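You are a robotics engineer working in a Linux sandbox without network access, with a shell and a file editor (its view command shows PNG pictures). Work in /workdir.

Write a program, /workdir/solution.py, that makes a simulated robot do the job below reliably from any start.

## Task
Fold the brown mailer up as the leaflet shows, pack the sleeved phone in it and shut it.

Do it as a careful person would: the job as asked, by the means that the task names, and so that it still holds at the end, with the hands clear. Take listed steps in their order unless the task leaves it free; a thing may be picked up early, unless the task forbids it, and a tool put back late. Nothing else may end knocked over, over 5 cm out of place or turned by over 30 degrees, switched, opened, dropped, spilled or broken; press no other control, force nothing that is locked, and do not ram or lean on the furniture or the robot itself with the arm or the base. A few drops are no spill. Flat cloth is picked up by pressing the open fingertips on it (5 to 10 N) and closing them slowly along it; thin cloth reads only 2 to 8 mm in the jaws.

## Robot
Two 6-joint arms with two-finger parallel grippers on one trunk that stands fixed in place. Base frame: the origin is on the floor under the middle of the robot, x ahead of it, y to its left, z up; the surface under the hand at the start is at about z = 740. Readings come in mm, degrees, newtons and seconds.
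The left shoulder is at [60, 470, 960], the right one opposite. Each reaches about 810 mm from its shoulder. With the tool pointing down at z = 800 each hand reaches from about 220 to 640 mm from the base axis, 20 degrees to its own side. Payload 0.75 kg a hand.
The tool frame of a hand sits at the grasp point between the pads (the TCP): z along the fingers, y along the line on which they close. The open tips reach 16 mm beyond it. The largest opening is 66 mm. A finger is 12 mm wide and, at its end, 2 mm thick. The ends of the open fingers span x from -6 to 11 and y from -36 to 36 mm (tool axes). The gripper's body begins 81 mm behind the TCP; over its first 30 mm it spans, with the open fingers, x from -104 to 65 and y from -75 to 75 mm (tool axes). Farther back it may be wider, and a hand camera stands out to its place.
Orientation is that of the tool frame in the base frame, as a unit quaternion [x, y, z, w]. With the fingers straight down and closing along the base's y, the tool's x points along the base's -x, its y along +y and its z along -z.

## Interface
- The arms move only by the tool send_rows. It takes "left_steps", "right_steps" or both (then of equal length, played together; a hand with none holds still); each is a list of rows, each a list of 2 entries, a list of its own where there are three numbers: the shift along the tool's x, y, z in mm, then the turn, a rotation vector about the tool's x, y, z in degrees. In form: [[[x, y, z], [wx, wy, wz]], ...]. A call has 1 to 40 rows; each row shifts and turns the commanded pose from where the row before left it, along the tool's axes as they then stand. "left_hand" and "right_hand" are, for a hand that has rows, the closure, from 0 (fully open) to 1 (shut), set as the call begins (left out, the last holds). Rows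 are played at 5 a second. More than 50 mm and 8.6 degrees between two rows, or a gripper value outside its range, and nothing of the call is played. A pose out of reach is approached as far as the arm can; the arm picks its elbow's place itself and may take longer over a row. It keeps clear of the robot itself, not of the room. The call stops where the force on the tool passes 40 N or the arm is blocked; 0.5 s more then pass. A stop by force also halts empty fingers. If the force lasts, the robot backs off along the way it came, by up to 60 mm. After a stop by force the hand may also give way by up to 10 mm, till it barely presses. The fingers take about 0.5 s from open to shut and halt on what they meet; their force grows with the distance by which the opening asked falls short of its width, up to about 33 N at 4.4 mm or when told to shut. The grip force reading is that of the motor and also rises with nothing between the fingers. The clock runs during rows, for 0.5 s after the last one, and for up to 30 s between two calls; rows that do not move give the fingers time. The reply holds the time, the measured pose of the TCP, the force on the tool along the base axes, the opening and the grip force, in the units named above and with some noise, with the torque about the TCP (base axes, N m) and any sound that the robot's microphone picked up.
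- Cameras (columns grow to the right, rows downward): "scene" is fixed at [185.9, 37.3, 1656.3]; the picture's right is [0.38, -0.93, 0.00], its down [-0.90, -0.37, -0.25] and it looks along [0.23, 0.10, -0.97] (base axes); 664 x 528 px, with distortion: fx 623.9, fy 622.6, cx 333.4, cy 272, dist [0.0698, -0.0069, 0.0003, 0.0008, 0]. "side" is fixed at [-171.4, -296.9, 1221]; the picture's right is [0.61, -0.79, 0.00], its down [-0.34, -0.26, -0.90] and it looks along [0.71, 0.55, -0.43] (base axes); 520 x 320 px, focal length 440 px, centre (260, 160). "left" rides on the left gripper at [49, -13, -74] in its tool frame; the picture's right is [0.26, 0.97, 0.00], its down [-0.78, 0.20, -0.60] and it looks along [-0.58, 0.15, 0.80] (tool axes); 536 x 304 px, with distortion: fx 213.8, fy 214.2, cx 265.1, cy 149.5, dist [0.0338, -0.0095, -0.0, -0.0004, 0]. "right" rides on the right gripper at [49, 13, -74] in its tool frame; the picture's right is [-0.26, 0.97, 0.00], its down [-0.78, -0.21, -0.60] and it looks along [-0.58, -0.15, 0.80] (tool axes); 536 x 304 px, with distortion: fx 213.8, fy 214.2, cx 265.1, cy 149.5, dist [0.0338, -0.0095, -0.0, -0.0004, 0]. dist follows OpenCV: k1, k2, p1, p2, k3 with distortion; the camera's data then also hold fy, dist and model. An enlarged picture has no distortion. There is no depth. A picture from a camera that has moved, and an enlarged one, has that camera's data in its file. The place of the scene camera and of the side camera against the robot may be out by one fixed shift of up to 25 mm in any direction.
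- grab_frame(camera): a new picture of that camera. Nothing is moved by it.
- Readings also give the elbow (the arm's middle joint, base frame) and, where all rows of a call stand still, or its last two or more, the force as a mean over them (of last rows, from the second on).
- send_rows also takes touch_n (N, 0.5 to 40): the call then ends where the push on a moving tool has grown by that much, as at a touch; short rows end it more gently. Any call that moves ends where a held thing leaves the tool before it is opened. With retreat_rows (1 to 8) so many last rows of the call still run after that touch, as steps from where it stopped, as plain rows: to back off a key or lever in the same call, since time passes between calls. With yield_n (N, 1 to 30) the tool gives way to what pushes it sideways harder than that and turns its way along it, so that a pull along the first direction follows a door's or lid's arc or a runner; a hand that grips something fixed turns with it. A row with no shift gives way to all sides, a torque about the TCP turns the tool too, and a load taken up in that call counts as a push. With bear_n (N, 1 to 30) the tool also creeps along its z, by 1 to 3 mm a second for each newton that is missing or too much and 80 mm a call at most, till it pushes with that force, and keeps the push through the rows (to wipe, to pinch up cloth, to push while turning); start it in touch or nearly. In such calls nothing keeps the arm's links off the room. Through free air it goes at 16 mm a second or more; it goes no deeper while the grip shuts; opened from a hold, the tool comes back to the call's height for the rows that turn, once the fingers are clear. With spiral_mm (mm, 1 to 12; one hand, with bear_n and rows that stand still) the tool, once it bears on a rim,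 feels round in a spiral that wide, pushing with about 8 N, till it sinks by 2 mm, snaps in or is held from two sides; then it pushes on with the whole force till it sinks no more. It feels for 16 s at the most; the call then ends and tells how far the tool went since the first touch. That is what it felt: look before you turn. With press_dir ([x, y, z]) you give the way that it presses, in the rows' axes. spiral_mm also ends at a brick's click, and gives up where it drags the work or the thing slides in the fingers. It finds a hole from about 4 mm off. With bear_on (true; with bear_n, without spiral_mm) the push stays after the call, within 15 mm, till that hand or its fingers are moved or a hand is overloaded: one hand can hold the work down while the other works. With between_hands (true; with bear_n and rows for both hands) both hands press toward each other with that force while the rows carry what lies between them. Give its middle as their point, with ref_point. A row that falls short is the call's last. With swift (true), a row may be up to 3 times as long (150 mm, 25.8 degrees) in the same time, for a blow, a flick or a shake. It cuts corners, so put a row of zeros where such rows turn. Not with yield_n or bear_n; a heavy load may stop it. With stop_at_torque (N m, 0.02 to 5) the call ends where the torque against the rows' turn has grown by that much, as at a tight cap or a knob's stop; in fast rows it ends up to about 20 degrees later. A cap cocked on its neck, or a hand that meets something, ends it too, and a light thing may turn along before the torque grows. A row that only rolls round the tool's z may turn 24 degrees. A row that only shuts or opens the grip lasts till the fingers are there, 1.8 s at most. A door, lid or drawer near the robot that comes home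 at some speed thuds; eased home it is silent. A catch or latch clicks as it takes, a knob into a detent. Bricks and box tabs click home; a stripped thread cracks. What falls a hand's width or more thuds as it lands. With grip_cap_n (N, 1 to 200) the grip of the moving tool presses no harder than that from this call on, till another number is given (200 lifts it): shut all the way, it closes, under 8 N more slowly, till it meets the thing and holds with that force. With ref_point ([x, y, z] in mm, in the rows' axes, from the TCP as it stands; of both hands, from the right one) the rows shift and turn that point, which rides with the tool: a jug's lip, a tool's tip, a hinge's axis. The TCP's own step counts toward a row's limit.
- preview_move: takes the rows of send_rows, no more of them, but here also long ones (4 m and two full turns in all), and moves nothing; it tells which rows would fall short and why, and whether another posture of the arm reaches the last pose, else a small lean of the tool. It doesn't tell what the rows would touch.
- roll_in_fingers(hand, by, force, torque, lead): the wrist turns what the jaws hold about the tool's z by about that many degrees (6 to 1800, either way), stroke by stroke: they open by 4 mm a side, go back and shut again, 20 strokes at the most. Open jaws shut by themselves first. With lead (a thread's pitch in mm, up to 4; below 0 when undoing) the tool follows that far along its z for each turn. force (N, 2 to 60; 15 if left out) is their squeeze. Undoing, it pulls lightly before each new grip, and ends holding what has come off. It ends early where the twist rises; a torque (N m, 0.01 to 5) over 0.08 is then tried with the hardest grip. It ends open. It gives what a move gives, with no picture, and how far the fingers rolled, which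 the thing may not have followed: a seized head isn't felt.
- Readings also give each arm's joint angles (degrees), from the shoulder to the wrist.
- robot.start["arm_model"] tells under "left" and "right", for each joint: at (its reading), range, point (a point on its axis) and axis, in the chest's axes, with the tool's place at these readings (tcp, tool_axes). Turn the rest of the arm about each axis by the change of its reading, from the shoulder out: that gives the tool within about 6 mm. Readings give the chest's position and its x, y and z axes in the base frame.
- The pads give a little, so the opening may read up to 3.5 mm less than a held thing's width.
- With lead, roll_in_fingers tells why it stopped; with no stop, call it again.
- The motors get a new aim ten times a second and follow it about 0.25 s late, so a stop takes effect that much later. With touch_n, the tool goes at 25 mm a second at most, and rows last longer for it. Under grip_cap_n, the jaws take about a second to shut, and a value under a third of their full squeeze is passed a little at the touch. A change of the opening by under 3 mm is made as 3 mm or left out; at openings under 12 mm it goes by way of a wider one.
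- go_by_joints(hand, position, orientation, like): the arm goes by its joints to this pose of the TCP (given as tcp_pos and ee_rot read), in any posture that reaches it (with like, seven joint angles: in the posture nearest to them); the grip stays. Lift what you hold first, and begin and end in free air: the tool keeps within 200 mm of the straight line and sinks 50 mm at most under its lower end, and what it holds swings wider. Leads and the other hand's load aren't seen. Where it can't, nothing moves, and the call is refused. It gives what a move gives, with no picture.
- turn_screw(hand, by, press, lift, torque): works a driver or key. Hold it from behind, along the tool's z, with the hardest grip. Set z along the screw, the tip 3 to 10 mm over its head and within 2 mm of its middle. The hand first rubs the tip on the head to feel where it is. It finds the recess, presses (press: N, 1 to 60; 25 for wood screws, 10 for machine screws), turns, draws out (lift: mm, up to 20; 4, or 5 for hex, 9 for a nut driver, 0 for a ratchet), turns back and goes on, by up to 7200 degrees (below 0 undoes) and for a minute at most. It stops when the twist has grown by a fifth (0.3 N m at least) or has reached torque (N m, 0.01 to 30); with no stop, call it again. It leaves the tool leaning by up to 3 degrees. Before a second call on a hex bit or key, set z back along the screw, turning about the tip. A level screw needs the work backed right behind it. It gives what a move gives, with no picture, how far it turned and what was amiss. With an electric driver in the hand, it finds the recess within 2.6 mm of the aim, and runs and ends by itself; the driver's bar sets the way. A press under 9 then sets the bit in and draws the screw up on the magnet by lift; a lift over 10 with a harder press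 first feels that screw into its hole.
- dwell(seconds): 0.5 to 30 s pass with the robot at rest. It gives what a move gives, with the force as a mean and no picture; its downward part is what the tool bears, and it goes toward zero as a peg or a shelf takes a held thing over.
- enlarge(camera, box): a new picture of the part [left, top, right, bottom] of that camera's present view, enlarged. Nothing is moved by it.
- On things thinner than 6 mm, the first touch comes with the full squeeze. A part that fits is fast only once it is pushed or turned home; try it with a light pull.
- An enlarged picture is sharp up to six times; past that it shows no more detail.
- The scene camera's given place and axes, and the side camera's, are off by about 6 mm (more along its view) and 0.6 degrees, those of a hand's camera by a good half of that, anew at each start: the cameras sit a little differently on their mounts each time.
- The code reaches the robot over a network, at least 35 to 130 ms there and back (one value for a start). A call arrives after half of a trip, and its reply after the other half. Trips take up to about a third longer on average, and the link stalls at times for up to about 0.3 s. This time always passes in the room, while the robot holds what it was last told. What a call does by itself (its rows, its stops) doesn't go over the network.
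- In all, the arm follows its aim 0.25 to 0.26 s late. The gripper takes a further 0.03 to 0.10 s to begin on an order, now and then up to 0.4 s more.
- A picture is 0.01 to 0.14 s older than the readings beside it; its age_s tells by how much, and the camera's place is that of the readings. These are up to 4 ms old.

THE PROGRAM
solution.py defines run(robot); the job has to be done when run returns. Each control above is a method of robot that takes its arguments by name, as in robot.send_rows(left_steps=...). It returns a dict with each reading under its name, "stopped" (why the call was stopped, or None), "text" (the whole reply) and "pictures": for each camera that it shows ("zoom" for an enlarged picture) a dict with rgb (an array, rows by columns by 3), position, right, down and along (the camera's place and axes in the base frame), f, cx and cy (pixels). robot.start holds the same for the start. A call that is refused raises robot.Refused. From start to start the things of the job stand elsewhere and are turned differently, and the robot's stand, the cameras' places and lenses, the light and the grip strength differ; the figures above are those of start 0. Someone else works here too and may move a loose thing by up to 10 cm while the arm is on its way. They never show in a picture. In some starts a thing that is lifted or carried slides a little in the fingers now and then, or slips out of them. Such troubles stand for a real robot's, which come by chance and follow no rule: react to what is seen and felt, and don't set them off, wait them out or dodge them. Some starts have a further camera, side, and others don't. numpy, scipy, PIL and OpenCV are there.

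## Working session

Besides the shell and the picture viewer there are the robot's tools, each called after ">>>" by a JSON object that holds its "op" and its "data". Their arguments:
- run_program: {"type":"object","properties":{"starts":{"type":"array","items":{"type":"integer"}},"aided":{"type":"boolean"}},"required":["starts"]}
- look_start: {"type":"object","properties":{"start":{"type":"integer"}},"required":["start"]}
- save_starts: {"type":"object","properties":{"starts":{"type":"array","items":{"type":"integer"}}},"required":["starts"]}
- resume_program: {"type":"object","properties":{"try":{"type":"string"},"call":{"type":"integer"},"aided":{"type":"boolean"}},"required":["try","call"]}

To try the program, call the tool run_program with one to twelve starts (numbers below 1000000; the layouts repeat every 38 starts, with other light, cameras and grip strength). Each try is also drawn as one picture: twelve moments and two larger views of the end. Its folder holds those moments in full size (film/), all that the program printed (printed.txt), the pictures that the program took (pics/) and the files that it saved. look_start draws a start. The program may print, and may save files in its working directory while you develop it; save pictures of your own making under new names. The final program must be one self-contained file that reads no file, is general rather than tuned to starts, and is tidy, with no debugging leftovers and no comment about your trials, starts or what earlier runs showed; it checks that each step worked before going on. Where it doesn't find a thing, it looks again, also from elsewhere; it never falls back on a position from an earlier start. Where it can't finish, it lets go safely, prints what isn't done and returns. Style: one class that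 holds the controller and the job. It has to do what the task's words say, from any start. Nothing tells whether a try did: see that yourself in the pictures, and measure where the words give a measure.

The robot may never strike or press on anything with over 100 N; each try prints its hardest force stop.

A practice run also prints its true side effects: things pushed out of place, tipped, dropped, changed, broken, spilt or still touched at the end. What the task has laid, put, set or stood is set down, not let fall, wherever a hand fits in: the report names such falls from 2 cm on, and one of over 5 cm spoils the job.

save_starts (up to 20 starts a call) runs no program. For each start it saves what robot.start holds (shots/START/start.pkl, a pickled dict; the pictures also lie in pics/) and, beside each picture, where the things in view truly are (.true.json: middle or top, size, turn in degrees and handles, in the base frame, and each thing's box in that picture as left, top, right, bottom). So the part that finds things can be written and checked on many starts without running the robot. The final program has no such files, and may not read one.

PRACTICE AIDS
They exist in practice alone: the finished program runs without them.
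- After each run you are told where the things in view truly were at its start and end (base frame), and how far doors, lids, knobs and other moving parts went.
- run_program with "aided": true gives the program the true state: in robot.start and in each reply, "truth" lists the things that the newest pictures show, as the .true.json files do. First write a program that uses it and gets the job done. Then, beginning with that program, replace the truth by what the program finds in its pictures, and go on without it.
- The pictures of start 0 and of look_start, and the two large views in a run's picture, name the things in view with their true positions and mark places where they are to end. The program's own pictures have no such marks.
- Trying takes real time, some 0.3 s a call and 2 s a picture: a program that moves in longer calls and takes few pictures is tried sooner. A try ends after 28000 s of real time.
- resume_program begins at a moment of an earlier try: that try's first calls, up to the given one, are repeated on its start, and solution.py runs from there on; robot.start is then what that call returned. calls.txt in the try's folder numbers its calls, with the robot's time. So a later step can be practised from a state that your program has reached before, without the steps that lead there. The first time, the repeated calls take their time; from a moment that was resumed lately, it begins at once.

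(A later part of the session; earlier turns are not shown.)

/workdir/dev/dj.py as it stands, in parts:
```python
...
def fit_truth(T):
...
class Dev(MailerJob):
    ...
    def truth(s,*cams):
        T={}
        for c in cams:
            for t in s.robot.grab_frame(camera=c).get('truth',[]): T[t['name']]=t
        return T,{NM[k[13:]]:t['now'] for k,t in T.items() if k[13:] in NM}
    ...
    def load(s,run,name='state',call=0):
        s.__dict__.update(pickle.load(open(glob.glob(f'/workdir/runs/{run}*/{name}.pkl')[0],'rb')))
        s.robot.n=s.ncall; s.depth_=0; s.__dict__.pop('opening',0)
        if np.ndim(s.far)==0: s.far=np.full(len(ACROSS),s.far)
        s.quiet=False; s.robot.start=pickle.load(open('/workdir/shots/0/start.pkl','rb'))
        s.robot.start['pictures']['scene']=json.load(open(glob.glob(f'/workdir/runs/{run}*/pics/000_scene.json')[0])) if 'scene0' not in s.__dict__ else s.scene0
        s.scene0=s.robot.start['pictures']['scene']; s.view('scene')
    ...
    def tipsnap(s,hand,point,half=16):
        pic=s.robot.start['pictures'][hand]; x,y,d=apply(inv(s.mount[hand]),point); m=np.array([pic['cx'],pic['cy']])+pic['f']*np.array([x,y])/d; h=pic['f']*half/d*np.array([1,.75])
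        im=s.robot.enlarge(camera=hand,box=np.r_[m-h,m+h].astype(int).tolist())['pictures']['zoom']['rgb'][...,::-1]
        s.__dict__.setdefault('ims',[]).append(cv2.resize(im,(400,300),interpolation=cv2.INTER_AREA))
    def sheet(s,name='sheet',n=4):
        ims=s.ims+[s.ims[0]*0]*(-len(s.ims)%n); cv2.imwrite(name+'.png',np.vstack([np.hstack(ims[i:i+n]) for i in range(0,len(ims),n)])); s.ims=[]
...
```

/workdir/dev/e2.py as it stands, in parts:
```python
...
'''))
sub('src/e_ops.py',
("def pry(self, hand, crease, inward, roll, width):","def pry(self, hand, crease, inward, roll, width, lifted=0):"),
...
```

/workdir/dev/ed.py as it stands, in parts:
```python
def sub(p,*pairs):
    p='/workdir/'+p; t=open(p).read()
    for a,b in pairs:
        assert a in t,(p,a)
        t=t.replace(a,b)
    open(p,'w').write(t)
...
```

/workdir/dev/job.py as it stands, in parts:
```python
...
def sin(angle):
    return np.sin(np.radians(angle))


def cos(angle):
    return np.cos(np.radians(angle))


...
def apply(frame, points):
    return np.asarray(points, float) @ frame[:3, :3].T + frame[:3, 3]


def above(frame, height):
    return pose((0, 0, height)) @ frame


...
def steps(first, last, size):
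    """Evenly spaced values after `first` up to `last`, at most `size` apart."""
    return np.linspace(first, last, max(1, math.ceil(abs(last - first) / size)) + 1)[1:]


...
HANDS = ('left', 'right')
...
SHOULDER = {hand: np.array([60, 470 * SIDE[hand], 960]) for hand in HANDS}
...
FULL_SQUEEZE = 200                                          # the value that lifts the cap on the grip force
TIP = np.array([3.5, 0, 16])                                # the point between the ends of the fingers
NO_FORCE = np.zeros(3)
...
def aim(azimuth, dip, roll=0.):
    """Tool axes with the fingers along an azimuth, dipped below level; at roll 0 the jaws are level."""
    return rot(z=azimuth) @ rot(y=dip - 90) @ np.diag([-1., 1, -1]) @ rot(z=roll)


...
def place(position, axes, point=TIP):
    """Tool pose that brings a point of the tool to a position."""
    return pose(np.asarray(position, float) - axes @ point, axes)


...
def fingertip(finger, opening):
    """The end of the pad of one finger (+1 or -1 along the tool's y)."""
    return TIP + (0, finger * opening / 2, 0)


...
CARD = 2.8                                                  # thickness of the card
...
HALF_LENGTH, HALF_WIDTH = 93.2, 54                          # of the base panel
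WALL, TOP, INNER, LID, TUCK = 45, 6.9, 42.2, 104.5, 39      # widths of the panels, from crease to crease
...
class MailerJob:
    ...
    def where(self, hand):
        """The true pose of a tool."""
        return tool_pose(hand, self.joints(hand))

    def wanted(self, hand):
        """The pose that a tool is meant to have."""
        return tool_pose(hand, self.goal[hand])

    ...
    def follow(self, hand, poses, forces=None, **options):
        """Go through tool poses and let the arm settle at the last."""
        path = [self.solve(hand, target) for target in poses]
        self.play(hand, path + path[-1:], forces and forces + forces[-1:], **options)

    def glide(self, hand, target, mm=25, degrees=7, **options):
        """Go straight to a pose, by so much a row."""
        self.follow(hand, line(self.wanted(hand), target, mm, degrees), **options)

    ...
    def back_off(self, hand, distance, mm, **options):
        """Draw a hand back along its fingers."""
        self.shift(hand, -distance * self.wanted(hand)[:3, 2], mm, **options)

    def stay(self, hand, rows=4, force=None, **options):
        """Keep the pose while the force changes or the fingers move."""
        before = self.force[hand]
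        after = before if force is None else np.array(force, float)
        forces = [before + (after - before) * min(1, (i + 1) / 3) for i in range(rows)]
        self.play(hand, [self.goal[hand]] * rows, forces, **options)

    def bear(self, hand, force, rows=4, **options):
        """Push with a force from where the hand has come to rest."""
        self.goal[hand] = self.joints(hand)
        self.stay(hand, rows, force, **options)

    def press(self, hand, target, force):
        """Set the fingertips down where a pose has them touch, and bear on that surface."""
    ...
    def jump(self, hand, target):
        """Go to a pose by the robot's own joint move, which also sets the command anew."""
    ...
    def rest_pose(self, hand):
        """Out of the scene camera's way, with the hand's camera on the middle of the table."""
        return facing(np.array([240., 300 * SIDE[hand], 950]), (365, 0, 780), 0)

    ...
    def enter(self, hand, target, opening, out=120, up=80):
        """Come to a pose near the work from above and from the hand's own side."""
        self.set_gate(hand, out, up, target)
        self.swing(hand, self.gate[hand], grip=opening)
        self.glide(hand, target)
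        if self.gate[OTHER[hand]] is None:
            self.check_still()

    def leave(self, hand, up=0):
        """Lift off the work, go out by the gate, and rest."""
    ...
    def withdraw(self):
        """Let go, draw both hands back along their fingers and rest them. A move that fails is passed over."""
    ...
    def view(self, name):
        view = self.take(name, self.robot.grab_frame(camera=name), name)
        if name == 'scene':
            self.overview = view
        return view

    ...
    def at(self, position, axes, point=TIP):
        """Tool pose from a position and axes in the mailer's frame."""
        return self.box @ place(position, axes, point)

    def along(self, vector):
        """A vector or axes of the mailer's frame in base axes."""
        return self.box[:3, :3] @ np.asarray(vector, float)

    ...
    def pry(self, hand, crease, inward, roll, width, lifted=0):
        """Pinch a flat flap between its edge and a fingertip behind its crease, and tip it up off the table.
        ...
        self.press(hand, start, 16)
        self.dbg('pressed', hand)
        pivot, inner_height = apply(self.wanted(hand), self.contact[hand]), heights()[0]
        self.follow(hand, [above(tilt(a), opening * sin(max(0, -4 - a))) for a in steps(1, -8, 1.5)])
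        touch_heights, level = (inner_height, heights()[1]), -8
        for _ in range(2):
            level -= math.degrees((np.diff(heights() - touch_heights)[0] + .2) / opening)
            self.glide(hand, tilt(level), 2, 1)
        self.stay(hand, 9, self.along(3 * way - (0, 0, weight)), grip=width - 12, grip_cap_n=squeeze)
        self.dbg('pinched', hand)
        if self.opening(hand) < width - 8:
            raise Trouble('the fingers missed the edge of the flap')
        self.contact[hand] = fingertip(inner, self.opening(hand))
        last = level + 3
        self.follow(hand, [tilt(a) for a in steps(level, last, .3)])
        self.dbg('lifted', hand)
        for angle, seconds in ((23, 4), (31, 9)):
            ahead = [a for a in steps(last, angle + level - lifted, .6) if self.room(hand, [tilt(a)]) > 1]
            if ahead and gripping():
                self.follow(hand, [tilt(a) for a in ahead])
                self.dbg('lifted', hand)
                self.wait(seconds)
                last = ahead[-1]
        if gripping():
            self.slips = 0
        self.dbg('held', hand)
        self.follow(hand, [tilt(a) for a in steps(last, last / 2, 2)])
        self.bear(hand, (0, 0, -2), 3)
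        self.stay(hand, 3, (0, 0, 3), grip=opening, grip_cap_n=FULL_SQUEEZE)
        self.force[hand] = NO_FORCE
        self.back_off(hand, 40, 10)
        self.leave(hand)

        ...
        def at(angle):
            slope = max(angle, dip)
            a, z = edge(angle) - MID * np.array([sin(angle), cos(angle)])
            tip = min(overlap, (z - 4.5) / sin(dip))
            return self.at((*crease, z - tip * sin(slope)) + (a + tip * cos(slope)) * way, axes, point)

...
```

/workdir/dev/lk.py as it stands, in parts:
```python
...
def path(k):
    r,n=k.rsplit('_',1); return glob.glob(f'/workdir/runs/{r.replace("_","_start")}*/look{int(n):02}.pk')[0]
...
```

>>> {"op": "resume_program", "data": {"try": "140_start337", "call": 244, "aided": true}}

```text
start 337: the program ran to its end; ended at 461 s after 38 calls; force stops 0; side effects: rb tray was pushed out of place; picture: runs/141_start337/film.png
truly, at the start (base frame, mm): brown mailer middle [281.0, 197.0, 741.0], turned -108.0 degrees; sleeved phone middle [332.0, -110.0, 756.0], turned 85.0 degrees; brown mailer inside top [285.0, 196.0, 743.0], turned -108.0 degrees; brown mailer left inner wall middle [334.0, 356.0, 741.0], turned to 0.0 degrees (shut 90.0, open 0.0); brown mailer left wall top middle [326.0, 332.0, 741.0], turned to 0.0 degrees (shut 90.0, open 0.0); brown mailer left outer wall middle [318.0, 307.0, 741.0], turned to 0.0 degrees (shut 90.0, open 0.0); brown mailer left back ear middle [388.0, 281.0, 741.0], turned to 0.0 degrees (shut 90.0, open 0.0); brown mailer right back ear middle [317.0, 66.0, 741.0], turned to 0.0 degrees (shut 90.0, open 0.0); brown mailer right inner wall middle [229.0, 38.0, 741.0], turned to 0.0 degrees (shut 90.0, open 0.0); brown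 mailer left front ear middle [245.0, 328.0, 741.0], turned to -0.0 degrees (shut 90.0, open 0.0); brown mailer right wall top middle [237.0, 62.0, 741.0], turned to 0.0 degrees (shut 90.0, open 0.0); blue parts tray middle [332.0, -110.0, 745.0], turned 85.0 degrees; brown mailer right outer wall middle [245.0, 87.0, 741.0], turned to 0.0 degrees (shut 90.0, open 0.0); brown mailer right lid wing middle [397.0, 56.0, 741.0], turned to 0.0 degrees (shut 90.0, open 0.0); brown mailer left lid wing middle [458.0, 242.0, 741.0], turned to 0.0 degrees (shut 90.0, open 0.0); brown mailer right front ear middle [175.0, 113.0, 741.0], turned to -0.0 degrees (shut 90.0, open 0.0)
truly, at the end (base frame, mm): brown mailer middle [322.0, 152.0, 742.0], turned 0.0 degrees; sleeved phone middle [366.0, -296.0, 756.0], turned 85.0 degrees; brown mailer inside top [322.0, 156.0, 743.0], turned 0.0 degrees; brown mailer left lid wing middle [225.0, 307.0, 742.0], turned to 0.3 degrees (shut 90.0, open 0.0); brown mailer lid middle [323.0, 304.0, 742.0], turned to 0.0 degrees (shut 90.0, open 0.0); brown mailer left back ear middle [209.0, 228.0, 742.0], turned to 0.1 degrees (shut 90.0, open 0.0); brown mailer tuck flap middle [324.0, 375.0, 742.0], turned to -0.0 degrees (shut 90.0, open 0.0); brown mailer back wall middle [322.0, 229.0, 742.0], turned to -0.0 degrees (shut 90.0, open 0.0); blue parts tray middle [366.0, -295.0, 745.0], turned 85.0 degrees; brown mailer left outer wall middle [206.0, 153.0, 742.0], turned to 0.4 degrees (shut 90.0, open 0.0); brown mailer left wall top middle [180.0, 153.0, 742.0], turned to -0.3 degrees (shut 90.0, open 0.0); brown mailer left inner wall middle [155.0, 154.0, 742.0], turned to 0.4 degrees (shut 90.0, open 0.0); brown mailer right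 lid wing middle [421.0, 305.0, 742.0], turned to 0.3 degrees (shut 90.0, open 0.0); brown mailer right back ear middle [436.0, 227.0, 742.0], turned to 0.5 degrees (shut 90.0, open 0.0); brown mailer left front ear middle [208.0, 78.0, 742.0], turned to 0.4 degrees (shut 90.0, open 0.0); brown mailer front wall middle [321.0, 76.0, 742.0], turned to 1.7 degrees (shut 90.0, open 0.0)
truly, parts that move: brown mailer left inner wall turns from 90 (shut) to 0 (open) degrees: 0 at the start, 0 to 0.7 on the way, 0.4 at the end; brown mailer left wall top turns from 90 (shut) to 0 (open) degrees: 0 at the start, -0.5 to 0 on the way, -0.3 at the end; brown mailer left outer wall turns from 90 (shut) to 0 (open) degrees: 0 at the start, -0.1 to 0.4 on the way, 0.4 at the end; brown mailer left back ear turns from 90 (shut) to 0 (open) degrees: 0 at the start, 0 to 0.1 on the way, 0.1 at the end; brown mailer right back ear turns from 90 (shut) to 0 (open) degrees: 0 at the start, 0 to 0.5 on the way, 0.5 at the end; brown mailer right inner wall turns from 90 (shut) to 0 (open) degrees: 0 at the start, 0 to 0.1 on the way, 0 at the end; brown mailer left front ear turns from 90 (shut) to 0 (open) degrees: -0 at the start, -0 to 0.4 on the way, 0.4 at the end; brown mailer right wall top turns from 90 (shut) to 0 (open) degrees: 0 at the start, -0.1 to 0.5 on the way, -0 at the end
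zero {'left': array([ 0.8,  0.1,  0.2, -2.4,  1.5, -0.4]), 'right': array([-0.5,  0.3, -0.3,  0.8,  2.4,  1.9])} [317.2 142.7]
start  {} [324.0, 142.0, 741.0] -1.0 0
pressed pt [ 45.2 -49.    1.8] err [-0.1  0.  -0.3] w 55.9 g 0.0 F [ 2.7 -3.2 21. ] oF [-1.2 -0.   0.1] {} [324.0, 142.0, 741.0] -1.0 0
   tips [  45.2  -49.     1.8   45.1 -104.9    2.8]
pinched pt [ 44.9 -50.5   2.2] err [-0.3  2.1  0.2] w 48.8 g 8.9 F [ 6.1 -9.6 10.7] oF [ 0.1 -0.2  0. ] {} [324.0, 141.0, 741.0] -1.0 0
   tips [ 44.9 -50.5   2.2  45.  -99.3  -0.4]
lifted pt [ 43.3 -47.1   1.9] err [-1.8  2.5 -0.3] w 47.6 g 9.6 F [  6.7 -11.2  10. ] oF [-0.3  1.  -0.1] {'front': 3.5} [322.0, 146.0, 741.0] -1.0 0
   tips [ 43.3 -47.1   1.9  43.4 -94.7   1.8]
lifted pt [ 42.8 -48.    2.4] err [-2.4  8.4 -2.8] w 32.7 g 0.1 F [ 2.  -3.1 13.1] oF [-0.3  0.4 -0.2] {'front': 1.7} [322.0, 147.0, 742.0] -1.0 0
   tips [ 42.8 -48.    2.4  42.9 -79.   13.1]
held pt [ 42.8 -48.2   2.5] err [-2.3  8.5 -2.7] w 32.4 g 0.1 F [ 2.7 -3.  11.3] oF [-0.1 -0.1  1.2] {} [322.0, 147.0, 742.0] -1.0 0
   tips [ 42.8 -48.2   2.5  42.9 -78.8  13.2]
```

View /workdir/runs/141_start337/sheet.png

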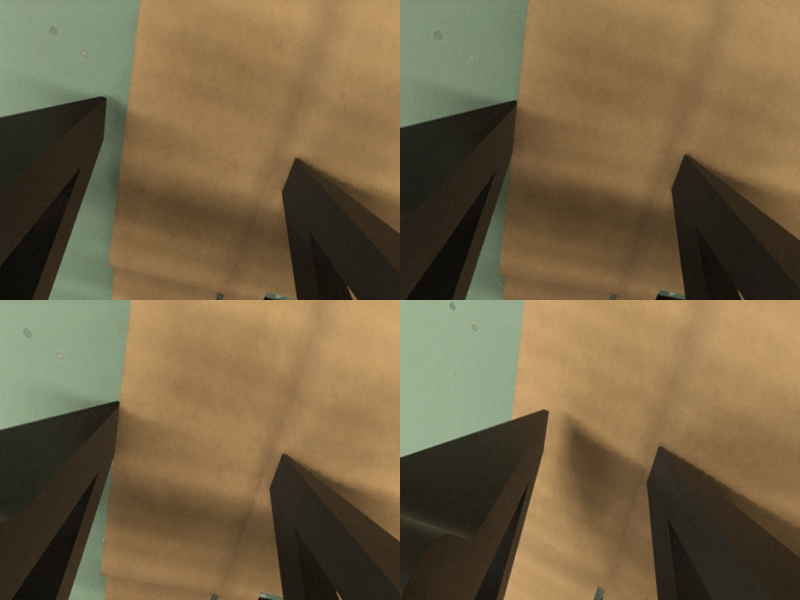

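```bash
cat /tmp/rp330.txt | tail -n +35
```

```text
latch the left side wall: once more
32 850 raise the left side wall 0.98 [344. -41.] -89.1 front 89 back 92 Louter 54 Ltop 65 Linner 34
33 853 raise the left side wall 0.97 [344. -42.] -89.1 front 89 back 92 Louter 54 Linner 47
34 867 move the mailer 0.99 [350.  -2.] -89.6 front 89 back 92
35 898 latch the left side wall 0.98 [342.  -9.] -89.9 front 90 back 91 Louter 54 Ltop 91 Linner 10
36 901 latch the left side wall 0.98 [342.  -9.] -89.8 front 90 back 91 Louter 54 Linner 51
latch the left side wall: once more
37 932 raise the left side wall 0.98 [341. -30.] -90.1 front 90 back 92 Louter 54 Ltop 74 Linner 30
38 935 raise the left side wall 0.99 [341. -29.] -90.1 front 89 back 92 Louter 54 Linner 49
39 949 move the mailer 0.98 [350.  -1.] -90.0 front 89 back 92
40 980 latch the left side wall 0.99 [348. -11.] -91.0 front 90 back 92 Louter 54 Ltop 73 Linner 30
41 983 latch the left side wall 0.99 [348. -10.] -91.0 front 90 back 92 Louter 54 Linner 50
latch the left side wall: once more
42 1014 raise the left side wall 0.98 [341. -18.] -91.2 front 89 back 92 Louter 54 Ltop 82 Linner 20
43 1017 raise the left side wall 0.98 [341. -17.] -91.1 front 89 back 92 Louter 54 Linner 50
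44 1049 latch the left side wall 0.99 [336. -23.] -90.9 front 90 back 91 Louter 54 Ltop 84 Linner 25
45 1052 latch the left side wall 1.00 [337. -21.] -90.8 front 90 back 91 Louter 54 Linner 54
latch the left side wall: once more
46 1066 move the mailer 1.00 [350.  -0.] -90.3 front 89 back 91
47 1097 raise the left side wall 0.99 [349. -21.] -90.3 front 89 back 92 Louter 54 Ltop 73 Linner 38
48 1100 raise the left side wall 1.00 [349. -20.] -90.2 front 89 back 92 Louter 54 Linner 57
end IndexError('list index out of range')
```

```bash
cd /workdir; cat > dev/prytest.py <<'E'
import sys; sys.path.insert(0,'/workdir/dev')
from dj import *
class D(Dev):
    snaps=False
    def dbg(s,tag,hand=None,cams=None):
        T,a=s.truth('scene'); b=fit_truth(T); m=T.get('brown mailer',{}); w=s.opening(hand)
        if s.watch not in a: a.update(s.truth(hand)[1])
        t=apply(inv(s.box)@s.where(hand),[fingertip(f,w) for f in (1,-1)])
        print(f'{tag:8}',t.ravel(),'w',w,'g',s.reply[hand+'_gripper_force'],'F',s.reply[hand+'_ft_force']@s.box[:3,:3],'hd',s.heading[hand][:3],'|',a.get(s.watch),m.get('centre',[0,0])[:2])
        if s.snaps: s.tipsnap(hand,TIP,45)
    def pry2(self, hand, crease, inward, roll, width, lifted=0,weight=20,squeeze=10.5,behind=4,ahead=3,fine=False):
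        def tilt(angle):
            return place(pivot, self.along(aim(inward, 90 + angle, roll)), self.contact[hand])
        def heights():
            return apply(self.where(hand), [fingertip(finger, opening) for finger in (inner, -inner)])[:, 2]
        def gripping():
            return self.reply[hand + '_gripper_force'] > 3
        way = np.array([cos(inward), sin(inward), 0])
        inner, opening = np.sign(aim(inward, 90, roll)[:, 1] @ way), width + 7+behind
        self.contact[hand] = fingertip(inner, opening)
        start = self.at((*crease, CARD) + behind * way, aim(inward, 91, roll), self.contact[hand])
        self.enter(hand, above(start, 30), opening, out=60)
        self.press(hand, start, 16)
        pivot, inner_height = apply(self.wanted(hand), self.contact[hand]), heights()[0]
        self.follow(hand, [above(tilt(a), opening * sin(max(0, -4 - a))) for a in steps(1, -8, 1.5)])
        touch_heights, level = (inner_height, heights()[1]), -8
        for _ in range(2):
            level -= math.degrees((np.diff(heights() - touch_heights)[0] + .2) / opening)
            self.glide(hand, tilt(level), 2, 1)
        if fine: self.dbg(f'lev{level:.1f}', hand)
        self.stay(hand, 9, self.along(ahead * way - (0, 0, weight)), grip=width - 12, grip_cap_n=squeeze)
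        self.dbg('pinched', hand)
        self.contact[hand] = fingertip(inner, self.opening(hand))
        last = level + 3
        self.follow(hand, [tilt(a) for a in steps(level, last, .3)])
        self.dbg('lifted', hand)
        for angle in (6,9,12,15,18,23) if fine else (12,):
            if gripping():
                self.follow(hand, [tilt(a) for a in steps(last, angle + level - lifted, .6)]); last=angle+level-lifted
                self.dbg(f'l{angle}', hand)
        self.follow(hand, [tilt(a) for a in steps(last, 1, 2)])
        self.bear(hand, (0, 0, -2), 3)
        self.stay(hand, 3, (0, 0, 3), grip=opening, grip_cap_n=FULL_SQUEEZE)
        self.force[hand] = NO_FORCE
        self.back_off(hand, 40, 10)
        self.leave(hand)
    def relocate(s):
        T,a=s.truth('scene'); s.box=s.gauge@fit_truth(T)
def start(robot,run,dump,watch):
    j=D(robot); j.load(run,dump); j.watch=watch
    for h in HANDS: j.jump(h,j.rest_pose(h))
    j.gauge=j.box@inv(fit_truth(j.truth('scene')[0]))
    return j
E
cat > solution.py <<'E'
import sys; sys.path.insert(0,'/workdir/dev')
from prytest import *
def run(robot):
    j=start(robot,'140_start337','l1','front')
    j.snaps=True
    j.pry2('left',(45,-HALF_WIDTH),90,90,WALL,fine=True); j.sheet('sheet',3); j.snaps=False
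    for k in (dict(ahead=-2),dict(ahead=-2,weight=28,squeeze=13,behind=6)):
        j.relocate(); print(k); j.pry2('left',(45,-HALF_WIDTH),90,90,WALL,**k)
E
```

```text
(no output)
```

>>> {"op": "resume_program", "data": {"try": "140_start337", "call": 244, "aided": true}}

```text
start 337: the program crashed; ended at 518 s after 80 calls; force stops 1, the hardest at 40 N; side effects: rb tray was pushed out of place; return box is still touched; picture: runs/142_start337/film.png
truly, at the start (base frame, mm): brown mailer middle [281.0, 197.0, 741.0], turned -108.0 degrees; sleeved phone middle [332.0, -110.0, 756.0], turned 85.0 degrees; brown mailer inside top [285.0, 196.0, 743.0], turned -108.0 degrees; brown mailer left inner wall middle [334.0, 356.0, 741.0], turned to 0.0 degrees (shut 90.0, open 0.0); brown mailer left wall top middle [326.0, 332.0, 741.0], turned to 0.0 degrees (shut 90.0, open 0.0); brown mailer left outer wall middle [318.0, 307.0, 741.0], turned to 0.0 degrees (shut 90.0, open 0.0); brown mailer left back ear middle [388.0, 281.0, 741.0], turned to 0.0 degrees (shut 90.0, open 0.0); brown mailer right back ear middle [317.0, 66.0, 741.0], turned to 0.0 degrees (shut 90.0, open 0.0); brown mailer right inner wall middle [229.0, 38.0, 741.0], turned to 0.0 degrees (shut 90.0, open 0.0); brown mailer left front ear middle [245.0, 328.0, 741.0], turned to -0.0 degrees (shut 90.0, open 0.0); brown mailer right wall top middle [237.0, 62.0, 741.0], turned to 0.0 degrees (shut 90.0, open 0.0); blue parts tray middle [332.0, -110.0, 745.0], turned 85.0 degrees; brown mailer right outer wall middle [245.0, 87.0, 741.0], turned to 0.0 degrees (shut 90.0, open 0.0); brown mailer right lid wing middle [397.0, 56.0, 741.0], turned to 0.0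 degrees (shut 90.0, open 0.0); brown mailer left lid wing middle [458.0, 242.0, 741.0], turned to 0.0 degrees (shut 90.0, open 0.0); brown mailer right front ear middle [175.0, 113.0, 741.0], turned to -0.0 degrees (shut 90.0, open 0.0)
truly, at the end (base frame, mm): brown mailer middle [322.0, 138.0, 741.0], turned -3.0 degrees; sleeved phone middle [366.0, -296.0, 756.0], turned 85.0 degrees; brown mailer inside top [323.0, 142.0, 743.0], turned -3.0 degrees; brown mailer front wall middle [319.0, 62.0, 742.0], turned to 0.3 degrees (shut 90.0, open 0.0); brown mailer right front ear middle [432.0, 58.0, 742.0], turned to 0.5 degrees (shut 90.0, open 0.0); brown mailer right outer wall middle [438.0, 133.0, 742.0], turned to 0.9 degrees (shut 90.0, open 0.0); brown mailer right wall top middle [464.0, 132.0, 742.0], turned to -0.0 degrees (shut 90.0, open 0.0); brown mailer right inner wall middle [489.0, 131.0, 743.0], turned to 0.0 degrees (shut 90.0, open 0.0); brown mailer back wall middle [326.0, 215.0, 742.0], turned to -0.0 degrees (shut 90.0, open 0.0); brown mailer right back ear middle [439.0, 208.0, 742.0], turned to 0.6 degrees (shut 90.0, open 0.0); brown mailer left front ear middle [206.0, 68.0, 742.0], turned to 0.4 degrees (shut 90.0, open 0.0); brown mailer left outer wall middle [206.0, 143.0, 742.0], turned to 0.2 degrees (shut 90.0, open 0.0); brown mailer left wall top middle [181.0, 144.0, 742.0], turned to -0.2 degrees (shut 90.0, open 0.0); brown mailer left back ear middle [213.0, 218.0, 742.0], turned to 0.3 degrees (shut 90.0, open 0.0); brown mailer lid middle [329.0, 289.0, 742.0], turned to 0.0 degrees (shut 90.0, open 0.0); brown mailer left inner wall middle [155.0, 146.0, 742.0], turned to 0.3 degrees (shut 90.0, open 0.0)
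truly, parts that move: brown mailer left inner wall turns from 90 (shut) to 0 (open) degrees: 0 at the start, 0 to 0.4 on the way, 0.3 at the end; brown mailer left wall top turns from 90 (shut) to 0 (open) degrees: 0 at the start, -0.3 to 0 on the way, -0.2 at the end; brown mailer left outer wall turns from 90 (shut) to 0 (open) degrees: 0 at the start, 0 to 0.4 on the way, 0.2 at the end; brown mailer left back ear turns from 90 (shut) to 0 (open) degrees: 0 at the start, 0 to 0.3 on the way, 0.3 at the end; brown mailer right back ear turns from 90 (shut) to 0 (open) degrees: 0 at the start, 0 to 0.6 on the way, 0.6 at the end; brown mailer right inner wall turns from 90 (shut) to 0 (open) degrees: 0 at the start, 0 to 0 on the way, 0 at the end; brown mailer left front ear turns from 90 (shut) to 0 (open) degrees: -0 at the start, -0 to 0.4 on the way, 0.4 at the end; brown mailer right wall top turns from 90 (shut) to 0 (open) degrees: 0 at the start, 0 to 0 on the way, -0 at the end
  11.5] hd [-1. -1.  1.] | 9.9 [323.0, 145.0]
l12      [ 43.  -46.7   2.3  43.  -93.9   9.6] w 47.8 g 8.8 F [  6.4 -10.4  11.3] hd [-1. -1.  1.] | 12.8 [323.0, 145.0]
l15      [ 43.1 -48.3   2.1  43.2 -82.6   9. ] w 35.0 g 0.1 F [-0.4 -0.8 10.9] hd [-1. -1.  1.] | 0.1 [323.0, 144.0]
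{'ahead': -2}
pinched  [ 44.1 -51.2   2.   44.1 -99.5  -0.4] w 48.3 g 8.5 F [ 3.7 -3.  12.2] hd [-1. -1.  1.] | 0.2 [324.0, 134.0]
lifted   [ 44.  -51.1   2.1  44.1 -99.2   2.6] w 48.1 g 8.1 F [ 8.8 -9.7  9.8] hd [-1. -1.  1.] | 3.9 [324.0, 134.0]
l12      [ 42.2 -53.    2.2  42.2 -86.6   7.5] w 34.0 g 0.1 F [ 4.4 -3.7 11.1] hd [-1. -1.  1.] | 0.1 [323.0, 135.0]
{'ahead': -2, 'weight': 28, 'squeeze': 13, 'behind': 6}
pinched  [ 42.2 -48.1   1.7  42.4 -99.3  -0.6] w 51.3 g 11.9 F [ 3.9 -1.9 17.3] hd [-1. -1.  1.] | 0.5 [323.0, 138.0]
lifted   [ 42.  -47.9   2.   42.1 -99.    2.6] w 51.1 g 11.2 F [ 7.8 -9.7 15.3] hd [-1. -1.  1.] | 4.2 [323.0, 138.0]
l12      [ 41.1 -47.6   2.2  40.8 -96.9  10. ] w 49.9 g 12.2 F [ 8.4 -8.1 14.5] hd [-1. -1.  1.] | 12.7 [322.0, 140.0]
STOP stopped in row 5 (left hand): the force on the tool passed its limit a
Traceback (most recent call last):
  File "solution.py", line 8, in run
    j.relocate(); print(k); j.pry2('left',(45,-HALF_WIDTH),90,90,WALL,**k)
                            ~~~~~~^^^^^^^^^^^^^^^^^^^^^^^^^^^^^^^^^^^^^^^^
  File "/workdir/dev/prytest.py", line 41, in pry2
    self.follow(hand, [tilt(a) for a in steps(last, 1, 2)])
    ~~~~~~~~~~~^^^^^^^^^^^^^^^^^^^^^^^^^^^^^^^^^^^^^^^^^^^^
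  File "/workdir/dev/job.py", line 735, in follow
    self.play(hand, path + path[-1:], forces and forces + forces[-1:], **options)
    ~~~~~~~~~^^^^^^^^^^^^^^^^^^^^^^^^^^^^^^^^^^^^^^^^^^^^^^^^^^^^^^^^^^^^^^^^^^^^
  File "/workdir/dev/dj.py", line 48, in play
    super().play(h,path,*a,**k)
    ~~~~~~~~~~~~^^^^^^^^^^^^^^^
  File "/workdir/dev/job.py", line 730, in play
    self.send({hand: self.commands(hand, path, forces)}, **options)
    ~~~~~~~~~^^^^^^^^^^^^^^^^^^^^^^^^^^^^^^^^^^^^^^^^^^^^^^^^^^^^^^
  File "/workdir/dev/job.py", line 724, in send
    raise Trouble(cause)
job.Trouble: stopped in row 5 (left hand): the force on the tool passed its limit at 40 N (the readings are from after the stop); the commanded pose is now the measured one
```

```bash
cd /workdir; head -8 runs/142_start337/printed.txt
```

```text
lev-2.7  [  44.6  -48.9    2.    44.7 -104.8   -0.5] w 55.9 g 0.1 F [ 5.6 -7.9  8.6] hd [-1. -1.  1.] | 0.3 [324.0, 141.0]
pinched  [ 44.6 -49.2   2.2  44.6 -99.   -0.1] w 49.9 g 9.4 F [ 6.3 -8.  11.4] hd [-1. -1.  1.] | 0.4 [324.0, 141.0]
lifted   [ 43.7 -47.9   2.   43.7 -96.4   2.4] w 48.5 g 9.8 F [  6.  -11.   11.6] hd [-1. -1.  1.] | 4.0 [323.0, 144.0]
l6       [ 43.6 -47.5   1.8  43.6 -95.8   4.6] w 48.3 g 9.2 F [  5.6 -10.   11.6] hd [-1. -1.  1.] | 7.0 [323.0, 144.0]
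l9       [ 43.3 -47.    2.   43.4 -95.    6.9] w 48.3 g 8.0 F [  6.2 -10.8  11.5] hd [-1. -1.  1.] | 9.9 [323.0, 145.0]
l12      [ 43.  -46.7   2.3  43.  -93.9   9.6] w 47.8 g 8.8 F [  6.4 -10.4  11.3] hd [-1. -1.  1.] | 12.8 [323.0, 145.0]
l15      [ 43.1 -48.3   2.1  43.2 -82.6   9. ] w 35.0 g 0.1 F [-0.4 -0.8 10.9] hd [-1. -1.  1.] | 0.1 [323.0, 144.0]
{'ahead': -2}
```

View /workdir/runs/142_start337/sheet.png

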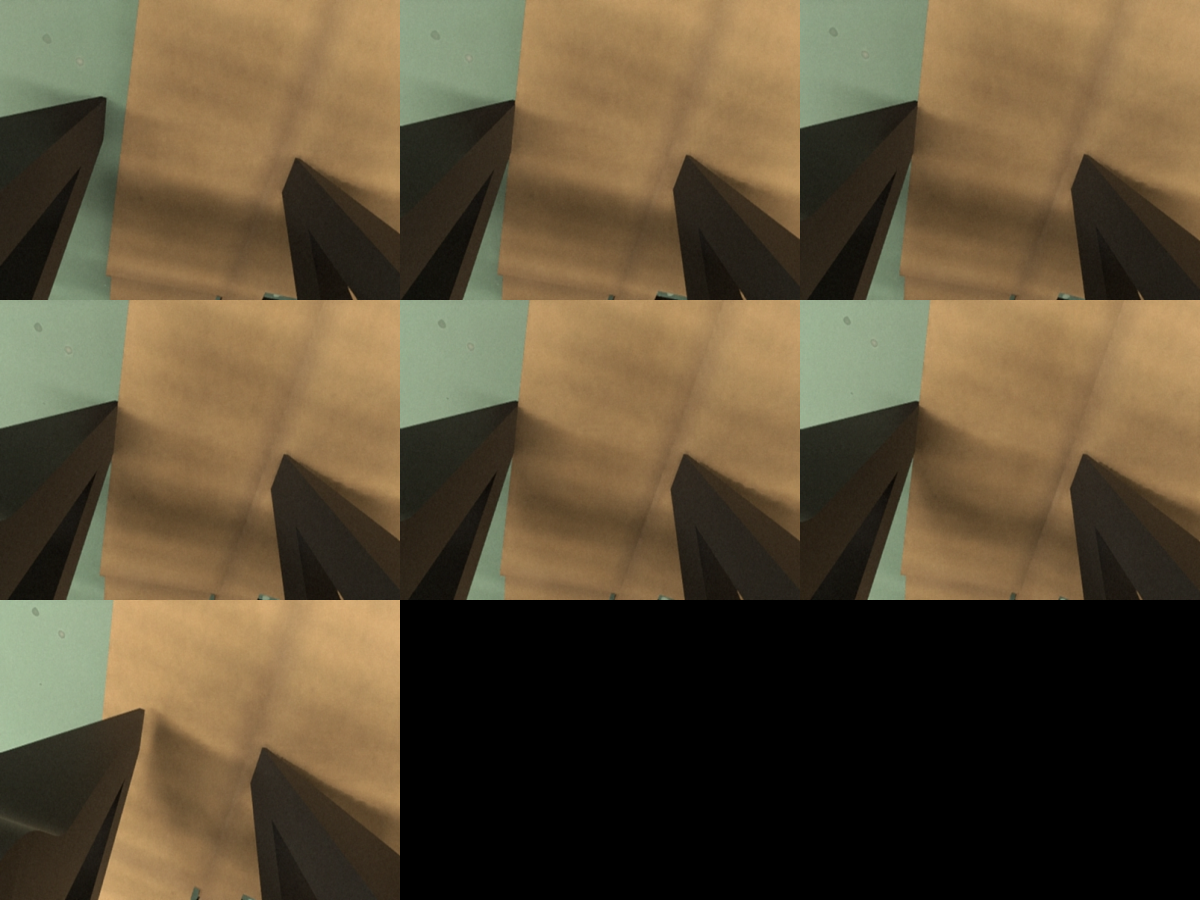

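```bash
cd /workdir/dev; PYTHONPATH=. python3 - <<'E'
from ed import *
sub('src/e_ops.py',("""        self.dbg('held', hand)
        self.follow(hand, [tilt(a) for a in steps(last, last / 2, 2)])
""","""        self.dbg('held', hand)
        self.stay(hand, 3, (0, 0, -16), grip=width - 12, grip_cap_n=8)
        self.follow(hand, [tilt(a) for a in steps(last, last / 2, 2)])
        self.dbg('back', hand)
"""))
E
cd ..; cat > solution.py <<'E'
import sys; sys.path.insert(0,'/workdir/dev')
from prytest import *
import job
def run(robot):
    j=start(robot,'140_start337','l1','front')
    for e in ((22,13),(24,15),(26,17)):
        job.PRY_EFFORTS=(e,); print(e); j.relocate()
        try: j.pry('left',(45,-HALF_WIDTH),90,90,WALL)
        except Trouble as t: print(t); j.withdraw()
        f=j.truth('scene')[1].get('front'); print('front',f)
        if f>8: break
E
```

```text
(no output)
```

>>> {"op": "resume_program", "data": {"try": "140_start337", "call": 244, "aided": true}}

```text
start 337: the program ran to its end; ended at 510 s after 65 calls; force stops 1, the hardest at 40 N; side effects: rb tray was pushed out of place; picture: runs/143_start337/film.png
truly, at the start (base frame, mm): brown mailer middle [281.0, 197.0, 741.0], turned -108.0 degrees; sleeved phone middle [332.0, -110.0, 756.0], turned 85.0 degrees; brown mailer inside top [285.0, 196.0, 743.0], turned -108.0 degrees; brown mailer left inner wall middle [334.0, 356.0, 741.0], turned to 0.0 degrees (shut 90.0, open 0.0); brown mailer left wall top middle [326.0, 332.0, 741.0], turned to 0.0 degrees (shut 90.0, open 0.0); brown mailer left outer wall middle [318.0, 307.0, 741.0], turned to 0.0 degrees (shut 90.0, open 0.0); brown mailer left back ear middle [388.0, 281.0, 741.0], turned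 to 0.0 degrees (shut 90.0, open 0.0); brown mailer right back ear middle [317.0, 66.0, 741.0], turned to 0.0 degrees (shut 90.0, open 0.0); brown mailer right inner wall middle [229.0, 38.0, 741.0], turned to 0.0 degrees (shut 90.0, open 0.0); brown mailer left front ear middle [245.0, 328.0, 741.0], turned to -0.0 degrees (shut 90.0, open 0.0); brown mailer right wall top middle [237.0, 62.0, 741.0], turned to 0.0 degrees (shut 90.0, open 0.0); blue parts tray middle [332.0, -110.0, 745.0], turned 85.0 degrees; brown mailer right outer wall middle [245.0, 87.0, 741.0], turned to 0.0 degrees (shut 90.0, open 0.0); brown mailer right lid wing middle [397.0, 56.0, 741.0], turned to 0.0 degrees (shut 90.0, open 0.0); brown mailer left lid wing middle [458.0, 242.0, 741.0], turned to 0.0 degrees (shut 90.0, open 0.0); brown mailer right front ear middle [175.0, 113.0, 741.0], turned to -0.0 degrees (shut 90.0, open 0.0)
truly, at the end (base frame, mm): brown mailer middle [318.0, 170.0, 742.0], turned -1.0 degrees; sleeved phone middle [366.0, -296.0, 756.0], turned 85.0 degrees; brown mailer inside top [318.0, 174.0, 743.0], turned -1.0 degrees; brown mailer left lid wing middle [222.0, 325.0, 742.0], turned to 0.3 degrees (shut 90.0, open 0.0); brown mailer left back ear middle [206.0, 247.0, 742.0], turned to 0.1 degrees (shut 90.0, open 0.0); brown mailer lid middle [320.0, 322.0, 742.0], turned to -0.0 degrees (shut 90.0, open 0.0); brown mailer back wall middle [319.0, 247.0, 742.0], turned to -0.0 degrees (shut 90.0, open 0.0); brown mailer tuck flap middle [320.0, 393.0, 742.0], turned to -0.0 degrees (shut 90.0, open 0.0); blue parts tray middle [366.0, -295.0, 745.0], turned 85.0 degrees; brown mailer left outer wall middle [202.0, 171.0, 742.0], turned to 0.5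 degrees (shut 90.0, open 0.0); brown mailer left wall top middle [176.0, 172.0, 742.0], turned to -0.3 degrees (shut 90.0, open 0.0); brown mailer left inner wall middle [151.0, 172.0, 742.0], turned to 0.3 degrees (shut 90.0, open 0.0); brown mailer right lid wing middle [417.0, 323.0, 742.0], turned to 0.3 degrees (shut 90.0, open 0.0); brown mailer right back ear middle [432.0, 244.0, 742.0], turned to 0.6 degrees (shut 90.0, open 0.0); brown mailer left front ear middle [204.0, 96.0, 742.0], turned to 0.6 degrees (shut 90.0, open 0.0); brown mailer front wall middle [317.0, 94.0, 742.0], turned to 0.4 degrees (shut 90.0, open 0.0)
truly, parts that move: brown mailer left inner wall turns from 90 (shut) to 0 (open) degrees: 0 at the start, 0 to 0.4 on the way, 0.3 at the end; brown mailer left wall top turns from 90 (shut) to 0 (open) degrees: 0 at the start, -0.3 to 0 on the way, -0.3 at the end; brown mailer left outer wall turns from 90 (shut) to 0 (open) degrees: 0 at the start, 0 to 0.7 on the way, 0.5 at the end; brown mailer left back ear turns from 90 (shut) to 0 (open) degrees: 0 at the start, 0 to 0.1 on the way, 0.1 at the end; brown mailer right back ear turns from 90 (shut) to 0 (open) degrees: 0 at the start, 0 to 0.6 on the way, 0.6 at the end; brown mailer right inner wall turns from 90 (shut) to 0 (open) degrees: 0 at the start, 0 to 0 on the way, 0 at the end; brown mailer left front ear turns from 90 (shut) to 0 (open) degrees: -0 at the start, -0 to 0.6 on the way, 0.6 at the end; brown mailer right wall top turns from 90 (shut) to 0 (open) degrees: 0 at the start, 0 to 0 on the way, -0 at the end
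(22, 13)
pressed  [  45.   -48.9    1.7   44.8 -104.8    2.7] w 55.9 g 0.0 F [ 0.6 -0.7 21.4] hd [1.  1.  0.9] | 0.3 [324.0, 142.0]
pinched  [ 44.7 -49.6   2.1  44.7 -99.3  -0.4] w 49.7 g 12.1 F [ 4.9 -7.2 11.1] hd [-1. -1.  1.] | 0.2 [324.0, 141.0]
lifted   [ 43.4 -48.6   2.1  43.4 -95.3   1.9] w 46.7 g 13.0 F [  5.6 -10.5  12. ] hd [-1. -1.  1.] | 3.8 [323.0, 145.0]
STOP stopped in row 24 (left hand): the force on the tool passed its limit 
stopped in row 24 (left hand): the force on the tool passed its limit at 40 N (the readings are from after the stop); the commanded pose is now the measured one
front 0.2
(24, 15)
still 192
something was moved meanwhile
front 0.2
(26, 17)
pressed  [  44.1  -49.6    1.8   43.9 -105.5    2.7] w 55.9 g 0.1 F [ 1.  -1.5 21.1] hd [1.  1.  0.9] | 0.2 [321.0, 154.0]
pinched  [ 43.3 -53.9   1.8  43.4 -96.1  -0.4] w 42.3 g 15.9 F [ 4.4 -6.4 13.3] hd [-1. -1.  1.] | 0.6 [321.0, 156.0]
lifted   [ 40.9 -48.5   2.   41.1 -88.7   1.9] w 40.2 g 15.0 F [  6.2 -10.1  15.5] hd [-1. -1.  1.] | 3.1 [319.0, 163.0]
lifted   [ 40.1 -48.1   2.3  39.9 -80.5  13.5] w 34.3 g 0.0 F [ 4.6 -6.3 16.6] hd [-1. -1.  1.] | 0.0 [319.0, 164.0]
held     [ 40.  -47.9   2.3  39.9 -80.   13.5] w 34.0 g 0.1 F [ 3.6 -6.7 16.6] hd [-1. -1.  1.] | 0.0 [319.0, 165.0]
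back     [ 40.5 -49.4   1.9  40.7 -81.2   7.2] w 32.2 g 0.7 F [-8.6 10.6 21. ] hd [ 1.  1. -1.] | 0.1 [319.0, 164.0]
front 0.4
```

```bash
cd /workdir/dev; PYTHONPATH=. python3 - <<'E'
from ed import *
sub('src/e_ops.py',("""        self.stay(hand, 9, self.along(3 * way - (0, 0, weight)), grip=width - 12, grip_cap_n=squeeze)
""","""        push = 3 * way - (0, 0, weight)
        if self.along(way) @ (SHOULDER[hand] - pivot) > 0:  # an arm that draws in bears less and drags the blank along
            push -= 6 * way + (0, 0, 9)
        self.stay(hand, 9, self.along(push), grip=width - 12, grip_cap_n=squeeze)
"""))
E
cd ..; cat > solution.py <<'E'
import sys; sys.path.insert(0,'/workdir/dev')
from prytest import *
import job
def run(robot):
    j=start(robot,'140_start337','l1','front')
    for e in ((20,10.5),(22,13),(24,15)):
        job.PRY_EFFORTS=(e,); print(e); j.relocate(); j.view('scene')
        try: j.pry('left',(45,-HALF_WIDTH),90,90,WALL)
        except Trouble as t: print(t); j.withdraw()
        f=j.truth('scene')[1].get('front'); print('front',f)
        if f>8: break
E
sed -i 's/    def relocate(s):/    def check_still(s): pass\n    def relocate(s):/' dev/prytest.py
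```

```text
(no output)
```

>>> {"op": "resume_program", "data": {"try": "140_start337", "call": 244, "aided": true}}

```text
start 337: the program ran to its end; ended at 552 s after 91 calls; force stops 0; side effects: rb tray was pushed out of place; picture: runs/144_start337/film.png
truly, at the start (base frame, mm): brown mailer middle [281.0, 197.0, 741.0], turned -108.0 degrees; sleeved phone middle [332.0, -110.0, 756.0], turned 85.0 degrees; brown mailer inside top [285.0, 196.0, 743.0], turned -108.0 degrees; brown mailer left inner wall middle [334.0, 356.0, 741.0], turned to 0.0 degrees (shut 90.0, open 0.0); brown mailer left wall top middle [326.0, 332.0, 741.0], turned to 0.0 degrees (shut 90.0, open 0.0); brown mailer left outer wall middle [318.0, 307.0, 741.0], turned to 0.0 degrees (shut 90.0, open 0.0); brown mailer left back ear middle [388.0, 281.0, 741.0], turned to 0.0 degrees (shut 90.0, open 0.0); brown mailer right back ear middle [317.0, 66.0, 741.0], turned to 0.0 degrees (shut 90.0, open 0.0); brown mailer right inner wall middle [229.0, 38.0, 741.0], turned to 0.0 degrees (shut 90.0, open 0.0); brown mailer left front ear middle [245.0, 328.0, 741.0], turned to -0.0 degrees (shut 90.0, open 0.0); brown mailer right wall top middle [237.0, 62.0, 741.0], turned to 0.0 degrees (shut 90.0, open 0.0); blue parts tray middle [332.0, -110.0, 745.0], turned 85.0 degrees; brown mailer right outer wall middle [245.0, 87.0, 741.0], turned to 0.0 degrees (shut 90.0, open 0.0); brown mailer right lid wing middle [397.0, 56.0, 741.0], turned to 0.0 degrees (shut 90.0, open 0.0); brown mailer left lid wing middle [458.0, 242.0, 741.0], turned to 0.0 degrees (shut 90.0, open 0.0); brown mailer right front ear middle [175.0, 113.0, 741.0], turned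 to -0.0 degrees (shut 90.0, open 0.0)
truly, at the end (base frame, mm): brown mailer middle [316.0, 160.0, 742.0], turned -1.0 degrees; sleeved phone middle [366.0, -296.0, 756.0], turned 85.0 degrees; brown mailer inside top [316.0, 164.0, 743.0], turned -1.0 degrees; brown mailer left lid wing middle [221.0, 315.0, 742.0], turned to 0.3 degrees (shut 90.0, open 0.0); brown mailer lid middle [319.0, 311.0, 742.0], turned to 0.0 degrees (shut 90.0, open 0.0); brown mailer left back ear middle [205.0, 237.0, 742.0], turned to 0.4 degrees (shut 90.0, open 0.0); brown mailer back wall middle [318.0, 236.0, 742.0], turned to -0.0 degrees (shut 90.0, open 0.0); brown mailer tuck flap middle [321.0, 383.0, 742.0], turned to -0.0 degrees (shut 90.0, open 0.0); blue parts tray middle [366.0, -295.0, 745.0], turned 85.0 degrees; brown mailer left outer wall middle [200.0, 162.0, 742.0], turned to 0.4 degrees (shut 90.0, open 0.0); brown mailer left wall top middle [175.0, 162.0, 742.0], turned to -0.3 degrees (shut 90.0, open 0.0); brown mailer left inner wall middle [149.0, 163.0, 742.0], turned to 0.3 degrees (shut 90.0, open 0.0); brown mailer right lid wing middle [417.0, 311.0, 742.0], turned to 0.3 degrees (shut 90.0, open 0.0); brown mailer right back ear middle [431.0, 233.0, 742.0], turned to 0.7 degrees (shut 90.0, open 0.0); brown mailer left front ear middle [202.0, 87.0, 742.0], turned to 0.7 degrees (shut 90.0, open 0.0); brown mailer front wall middle [315.0, 84.0, 742.0], turned to 0.3 degrees (shut 90.0, open 0.0)
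truly, parts that move: brown mailer left inner wall turns from 90 (shut) to 0 (open) degrees: 0 at the start, 0 to 0.4 on the way, 0.3 at the end; brown mailer left wall top turns from 90 (shut) to 0 (open) degrees: 0 at the start, -0.3 to 0 on the way, -0.3 at the end; brown mailer left outer wall turns from 90 (shut) to 0 (open) degrees: 0 at the start, 0 to 0.5 on the way, 0.4 at the end; brown mailer left back ear turns from 90 (shut) to 0 (open) degrees: 0 at the start, 0 to 0.4 on the way, 0.4 at the end; brown mailer right back ear turns from 90 (shut) to 0 (open) degrees: 0 at the start, 0 to 0.7 on the way, 0.7 at the end; brown mailer right inner wall turns from 90 (shut) to 0 (open) degrees: 0 at the start, 0 to 0 on the way, 0 at the end; brown mailer left front ear turns from 90 (shut) to 0 (open) degrees: -0 at the start, -0 to 0.7 on the way, 0.7 at the end; brown mailer right wall top turns from 90 (shut) to 0 (open) degrees: 0 at the start, 0 to 0 on the way, -0 at the end
(20, 10.5)
pressed  [  44.9  -48.9    1.7   44.7 -104.8    2.4] w 55.9 g 0.0 F [ 2.6 -3.2 23.3] hd [1.  1.  0.9] | 0.3 [324.0, 142.0]
pinched  [ 44.6 -49.9   2.   44.6 -99.6  -0.2] w 49.7 g 9.4 F [ 0.7  3.1 17.5] hd [-1. -1.  1.] | 0.5 [324.0, 141.0]
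lifted   [ 44.5 -50.1   2.   44.4 -99.6   2.7] w 49.5 g 9.0 F [ 6.8 -6.8 16.3] hd [-1. -1.  1.] | 4.1 [324.0, 141.0]
lifted   [ 43.5 -51.6   2.2  43.4 -81.5  12.8] w 31.7 g 0.2 F [ 6.  -2.  16.2] hd [-1. -1.  1.] | 0.2 [323.0, 140.0]
held     [ 43.5 -51.3   2.3  43.4 -81.   12.8] w 31.5 g 0.1 F [ 5.4 -2.8 13.7] hd [-1. -1.  1.] | 0.2 [323.0, 140.0]
back     [ 43.4 -50.9   2.1  43.8 -83.4   7.4] w 32.9 g 1.5 F [-6.3 11.2 20.3] hd [ 1.  1. -1.] | 0.2 [323.0, 140.0]
front 0.3
(22, 13)
pressed  [  44.8  -49.5    1.9   44.9 -105.4    2.9] w 55.9 g 0.0 F [ 2.5 -1.2 21.1] hd [1.  1.  0.9] | 0.3 [323.0, 146.0]
pinched  [ 44.1 -52.6   1.8  44.3 -99.5  -0.7] w 46.9 g 12.7 F [ 2.5 -0.3 19.6] hd [-1. -1.  1.] | 0.2 [323.0, 145.0]
lifted   [ 43.9 -52.4   1.7  43.9 -99.1   2.1] w 46.7 g 11.9 F [ 8.  -8.9 16.7] hd [-1. -1.  1.] | 4.0 [323.0, 145.0]
lifted   [ 41.  -51.9   2.1  40.9 -82.6  12.6] w 32.4 g 0.1 F [ 6.5 -3.5 16. ] hd [-1. -1.  1.] | 0.1 [321.0, 148.0]
held     [ 40.9 -51.7   2.1  40.8 -82.2  12.6] w 32.2 g 0.0 F [ 6.3 -4.5 15.9] hd [-1. -1.  1.] | 0.1 [321.0, 148.0]
back     [ 41.  -51.3   1.8  41.3 -84.5   7.2] w 33.6 g 1.1 F [-7.3 10.1 21. ] hd [ 1.  1. -1.] | 0.2 [321.0, 148.0]
front 0.2
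(24, 15)
pressed  [  44.1  -49.5    1.9   44.2 -105.4    2.8] w 55.9 g 0.2 F [ 2.6 -2.  20.8] hd [1.  1.  0.9] | 0.2 [320.0, 154.0]
pinched  [  43.8  -51.     1.7   43.9 -100.1   -0.8] w 49.2 g 12.9 F [ 4.7 -1.6 20.6] hd [-1. -1.  1.] | 0.3 [320.0, 153.0]
lifted   [ 43.8 -50.8   1.8  43.8 -99.8   1.9] w 49.0 g 16.1 F [ 6.6 -8.2 17.8] hd [-1. -1.  1.] | 3.9 [320.0, 153.0]
lifted   [ 41.3 -52.4   2.3  41.2 -84.   13.1] w 33.4 g 0.0 F [10.  -6.5 15.7] hd [-1. -1.  1.] | 0.2 [318.0, 154.0]
held     [ 40.8 -52.2   2.3  40.7 -83.3  13.1] w 32.9 g 0.2 F [ 7.7 -5.1 15.4] hd [-1. -1.  1.] | 0.2 [318.0, 154.0]
back     [ 40.6 -51.1   2.1  41.  -85.3   7.5] w 34.7 g 1.3 F [-7.5 10.2 20.1] hd [ 1.  1. -1.] | 0.2 [317.0, 155.0]
front 0.3
```

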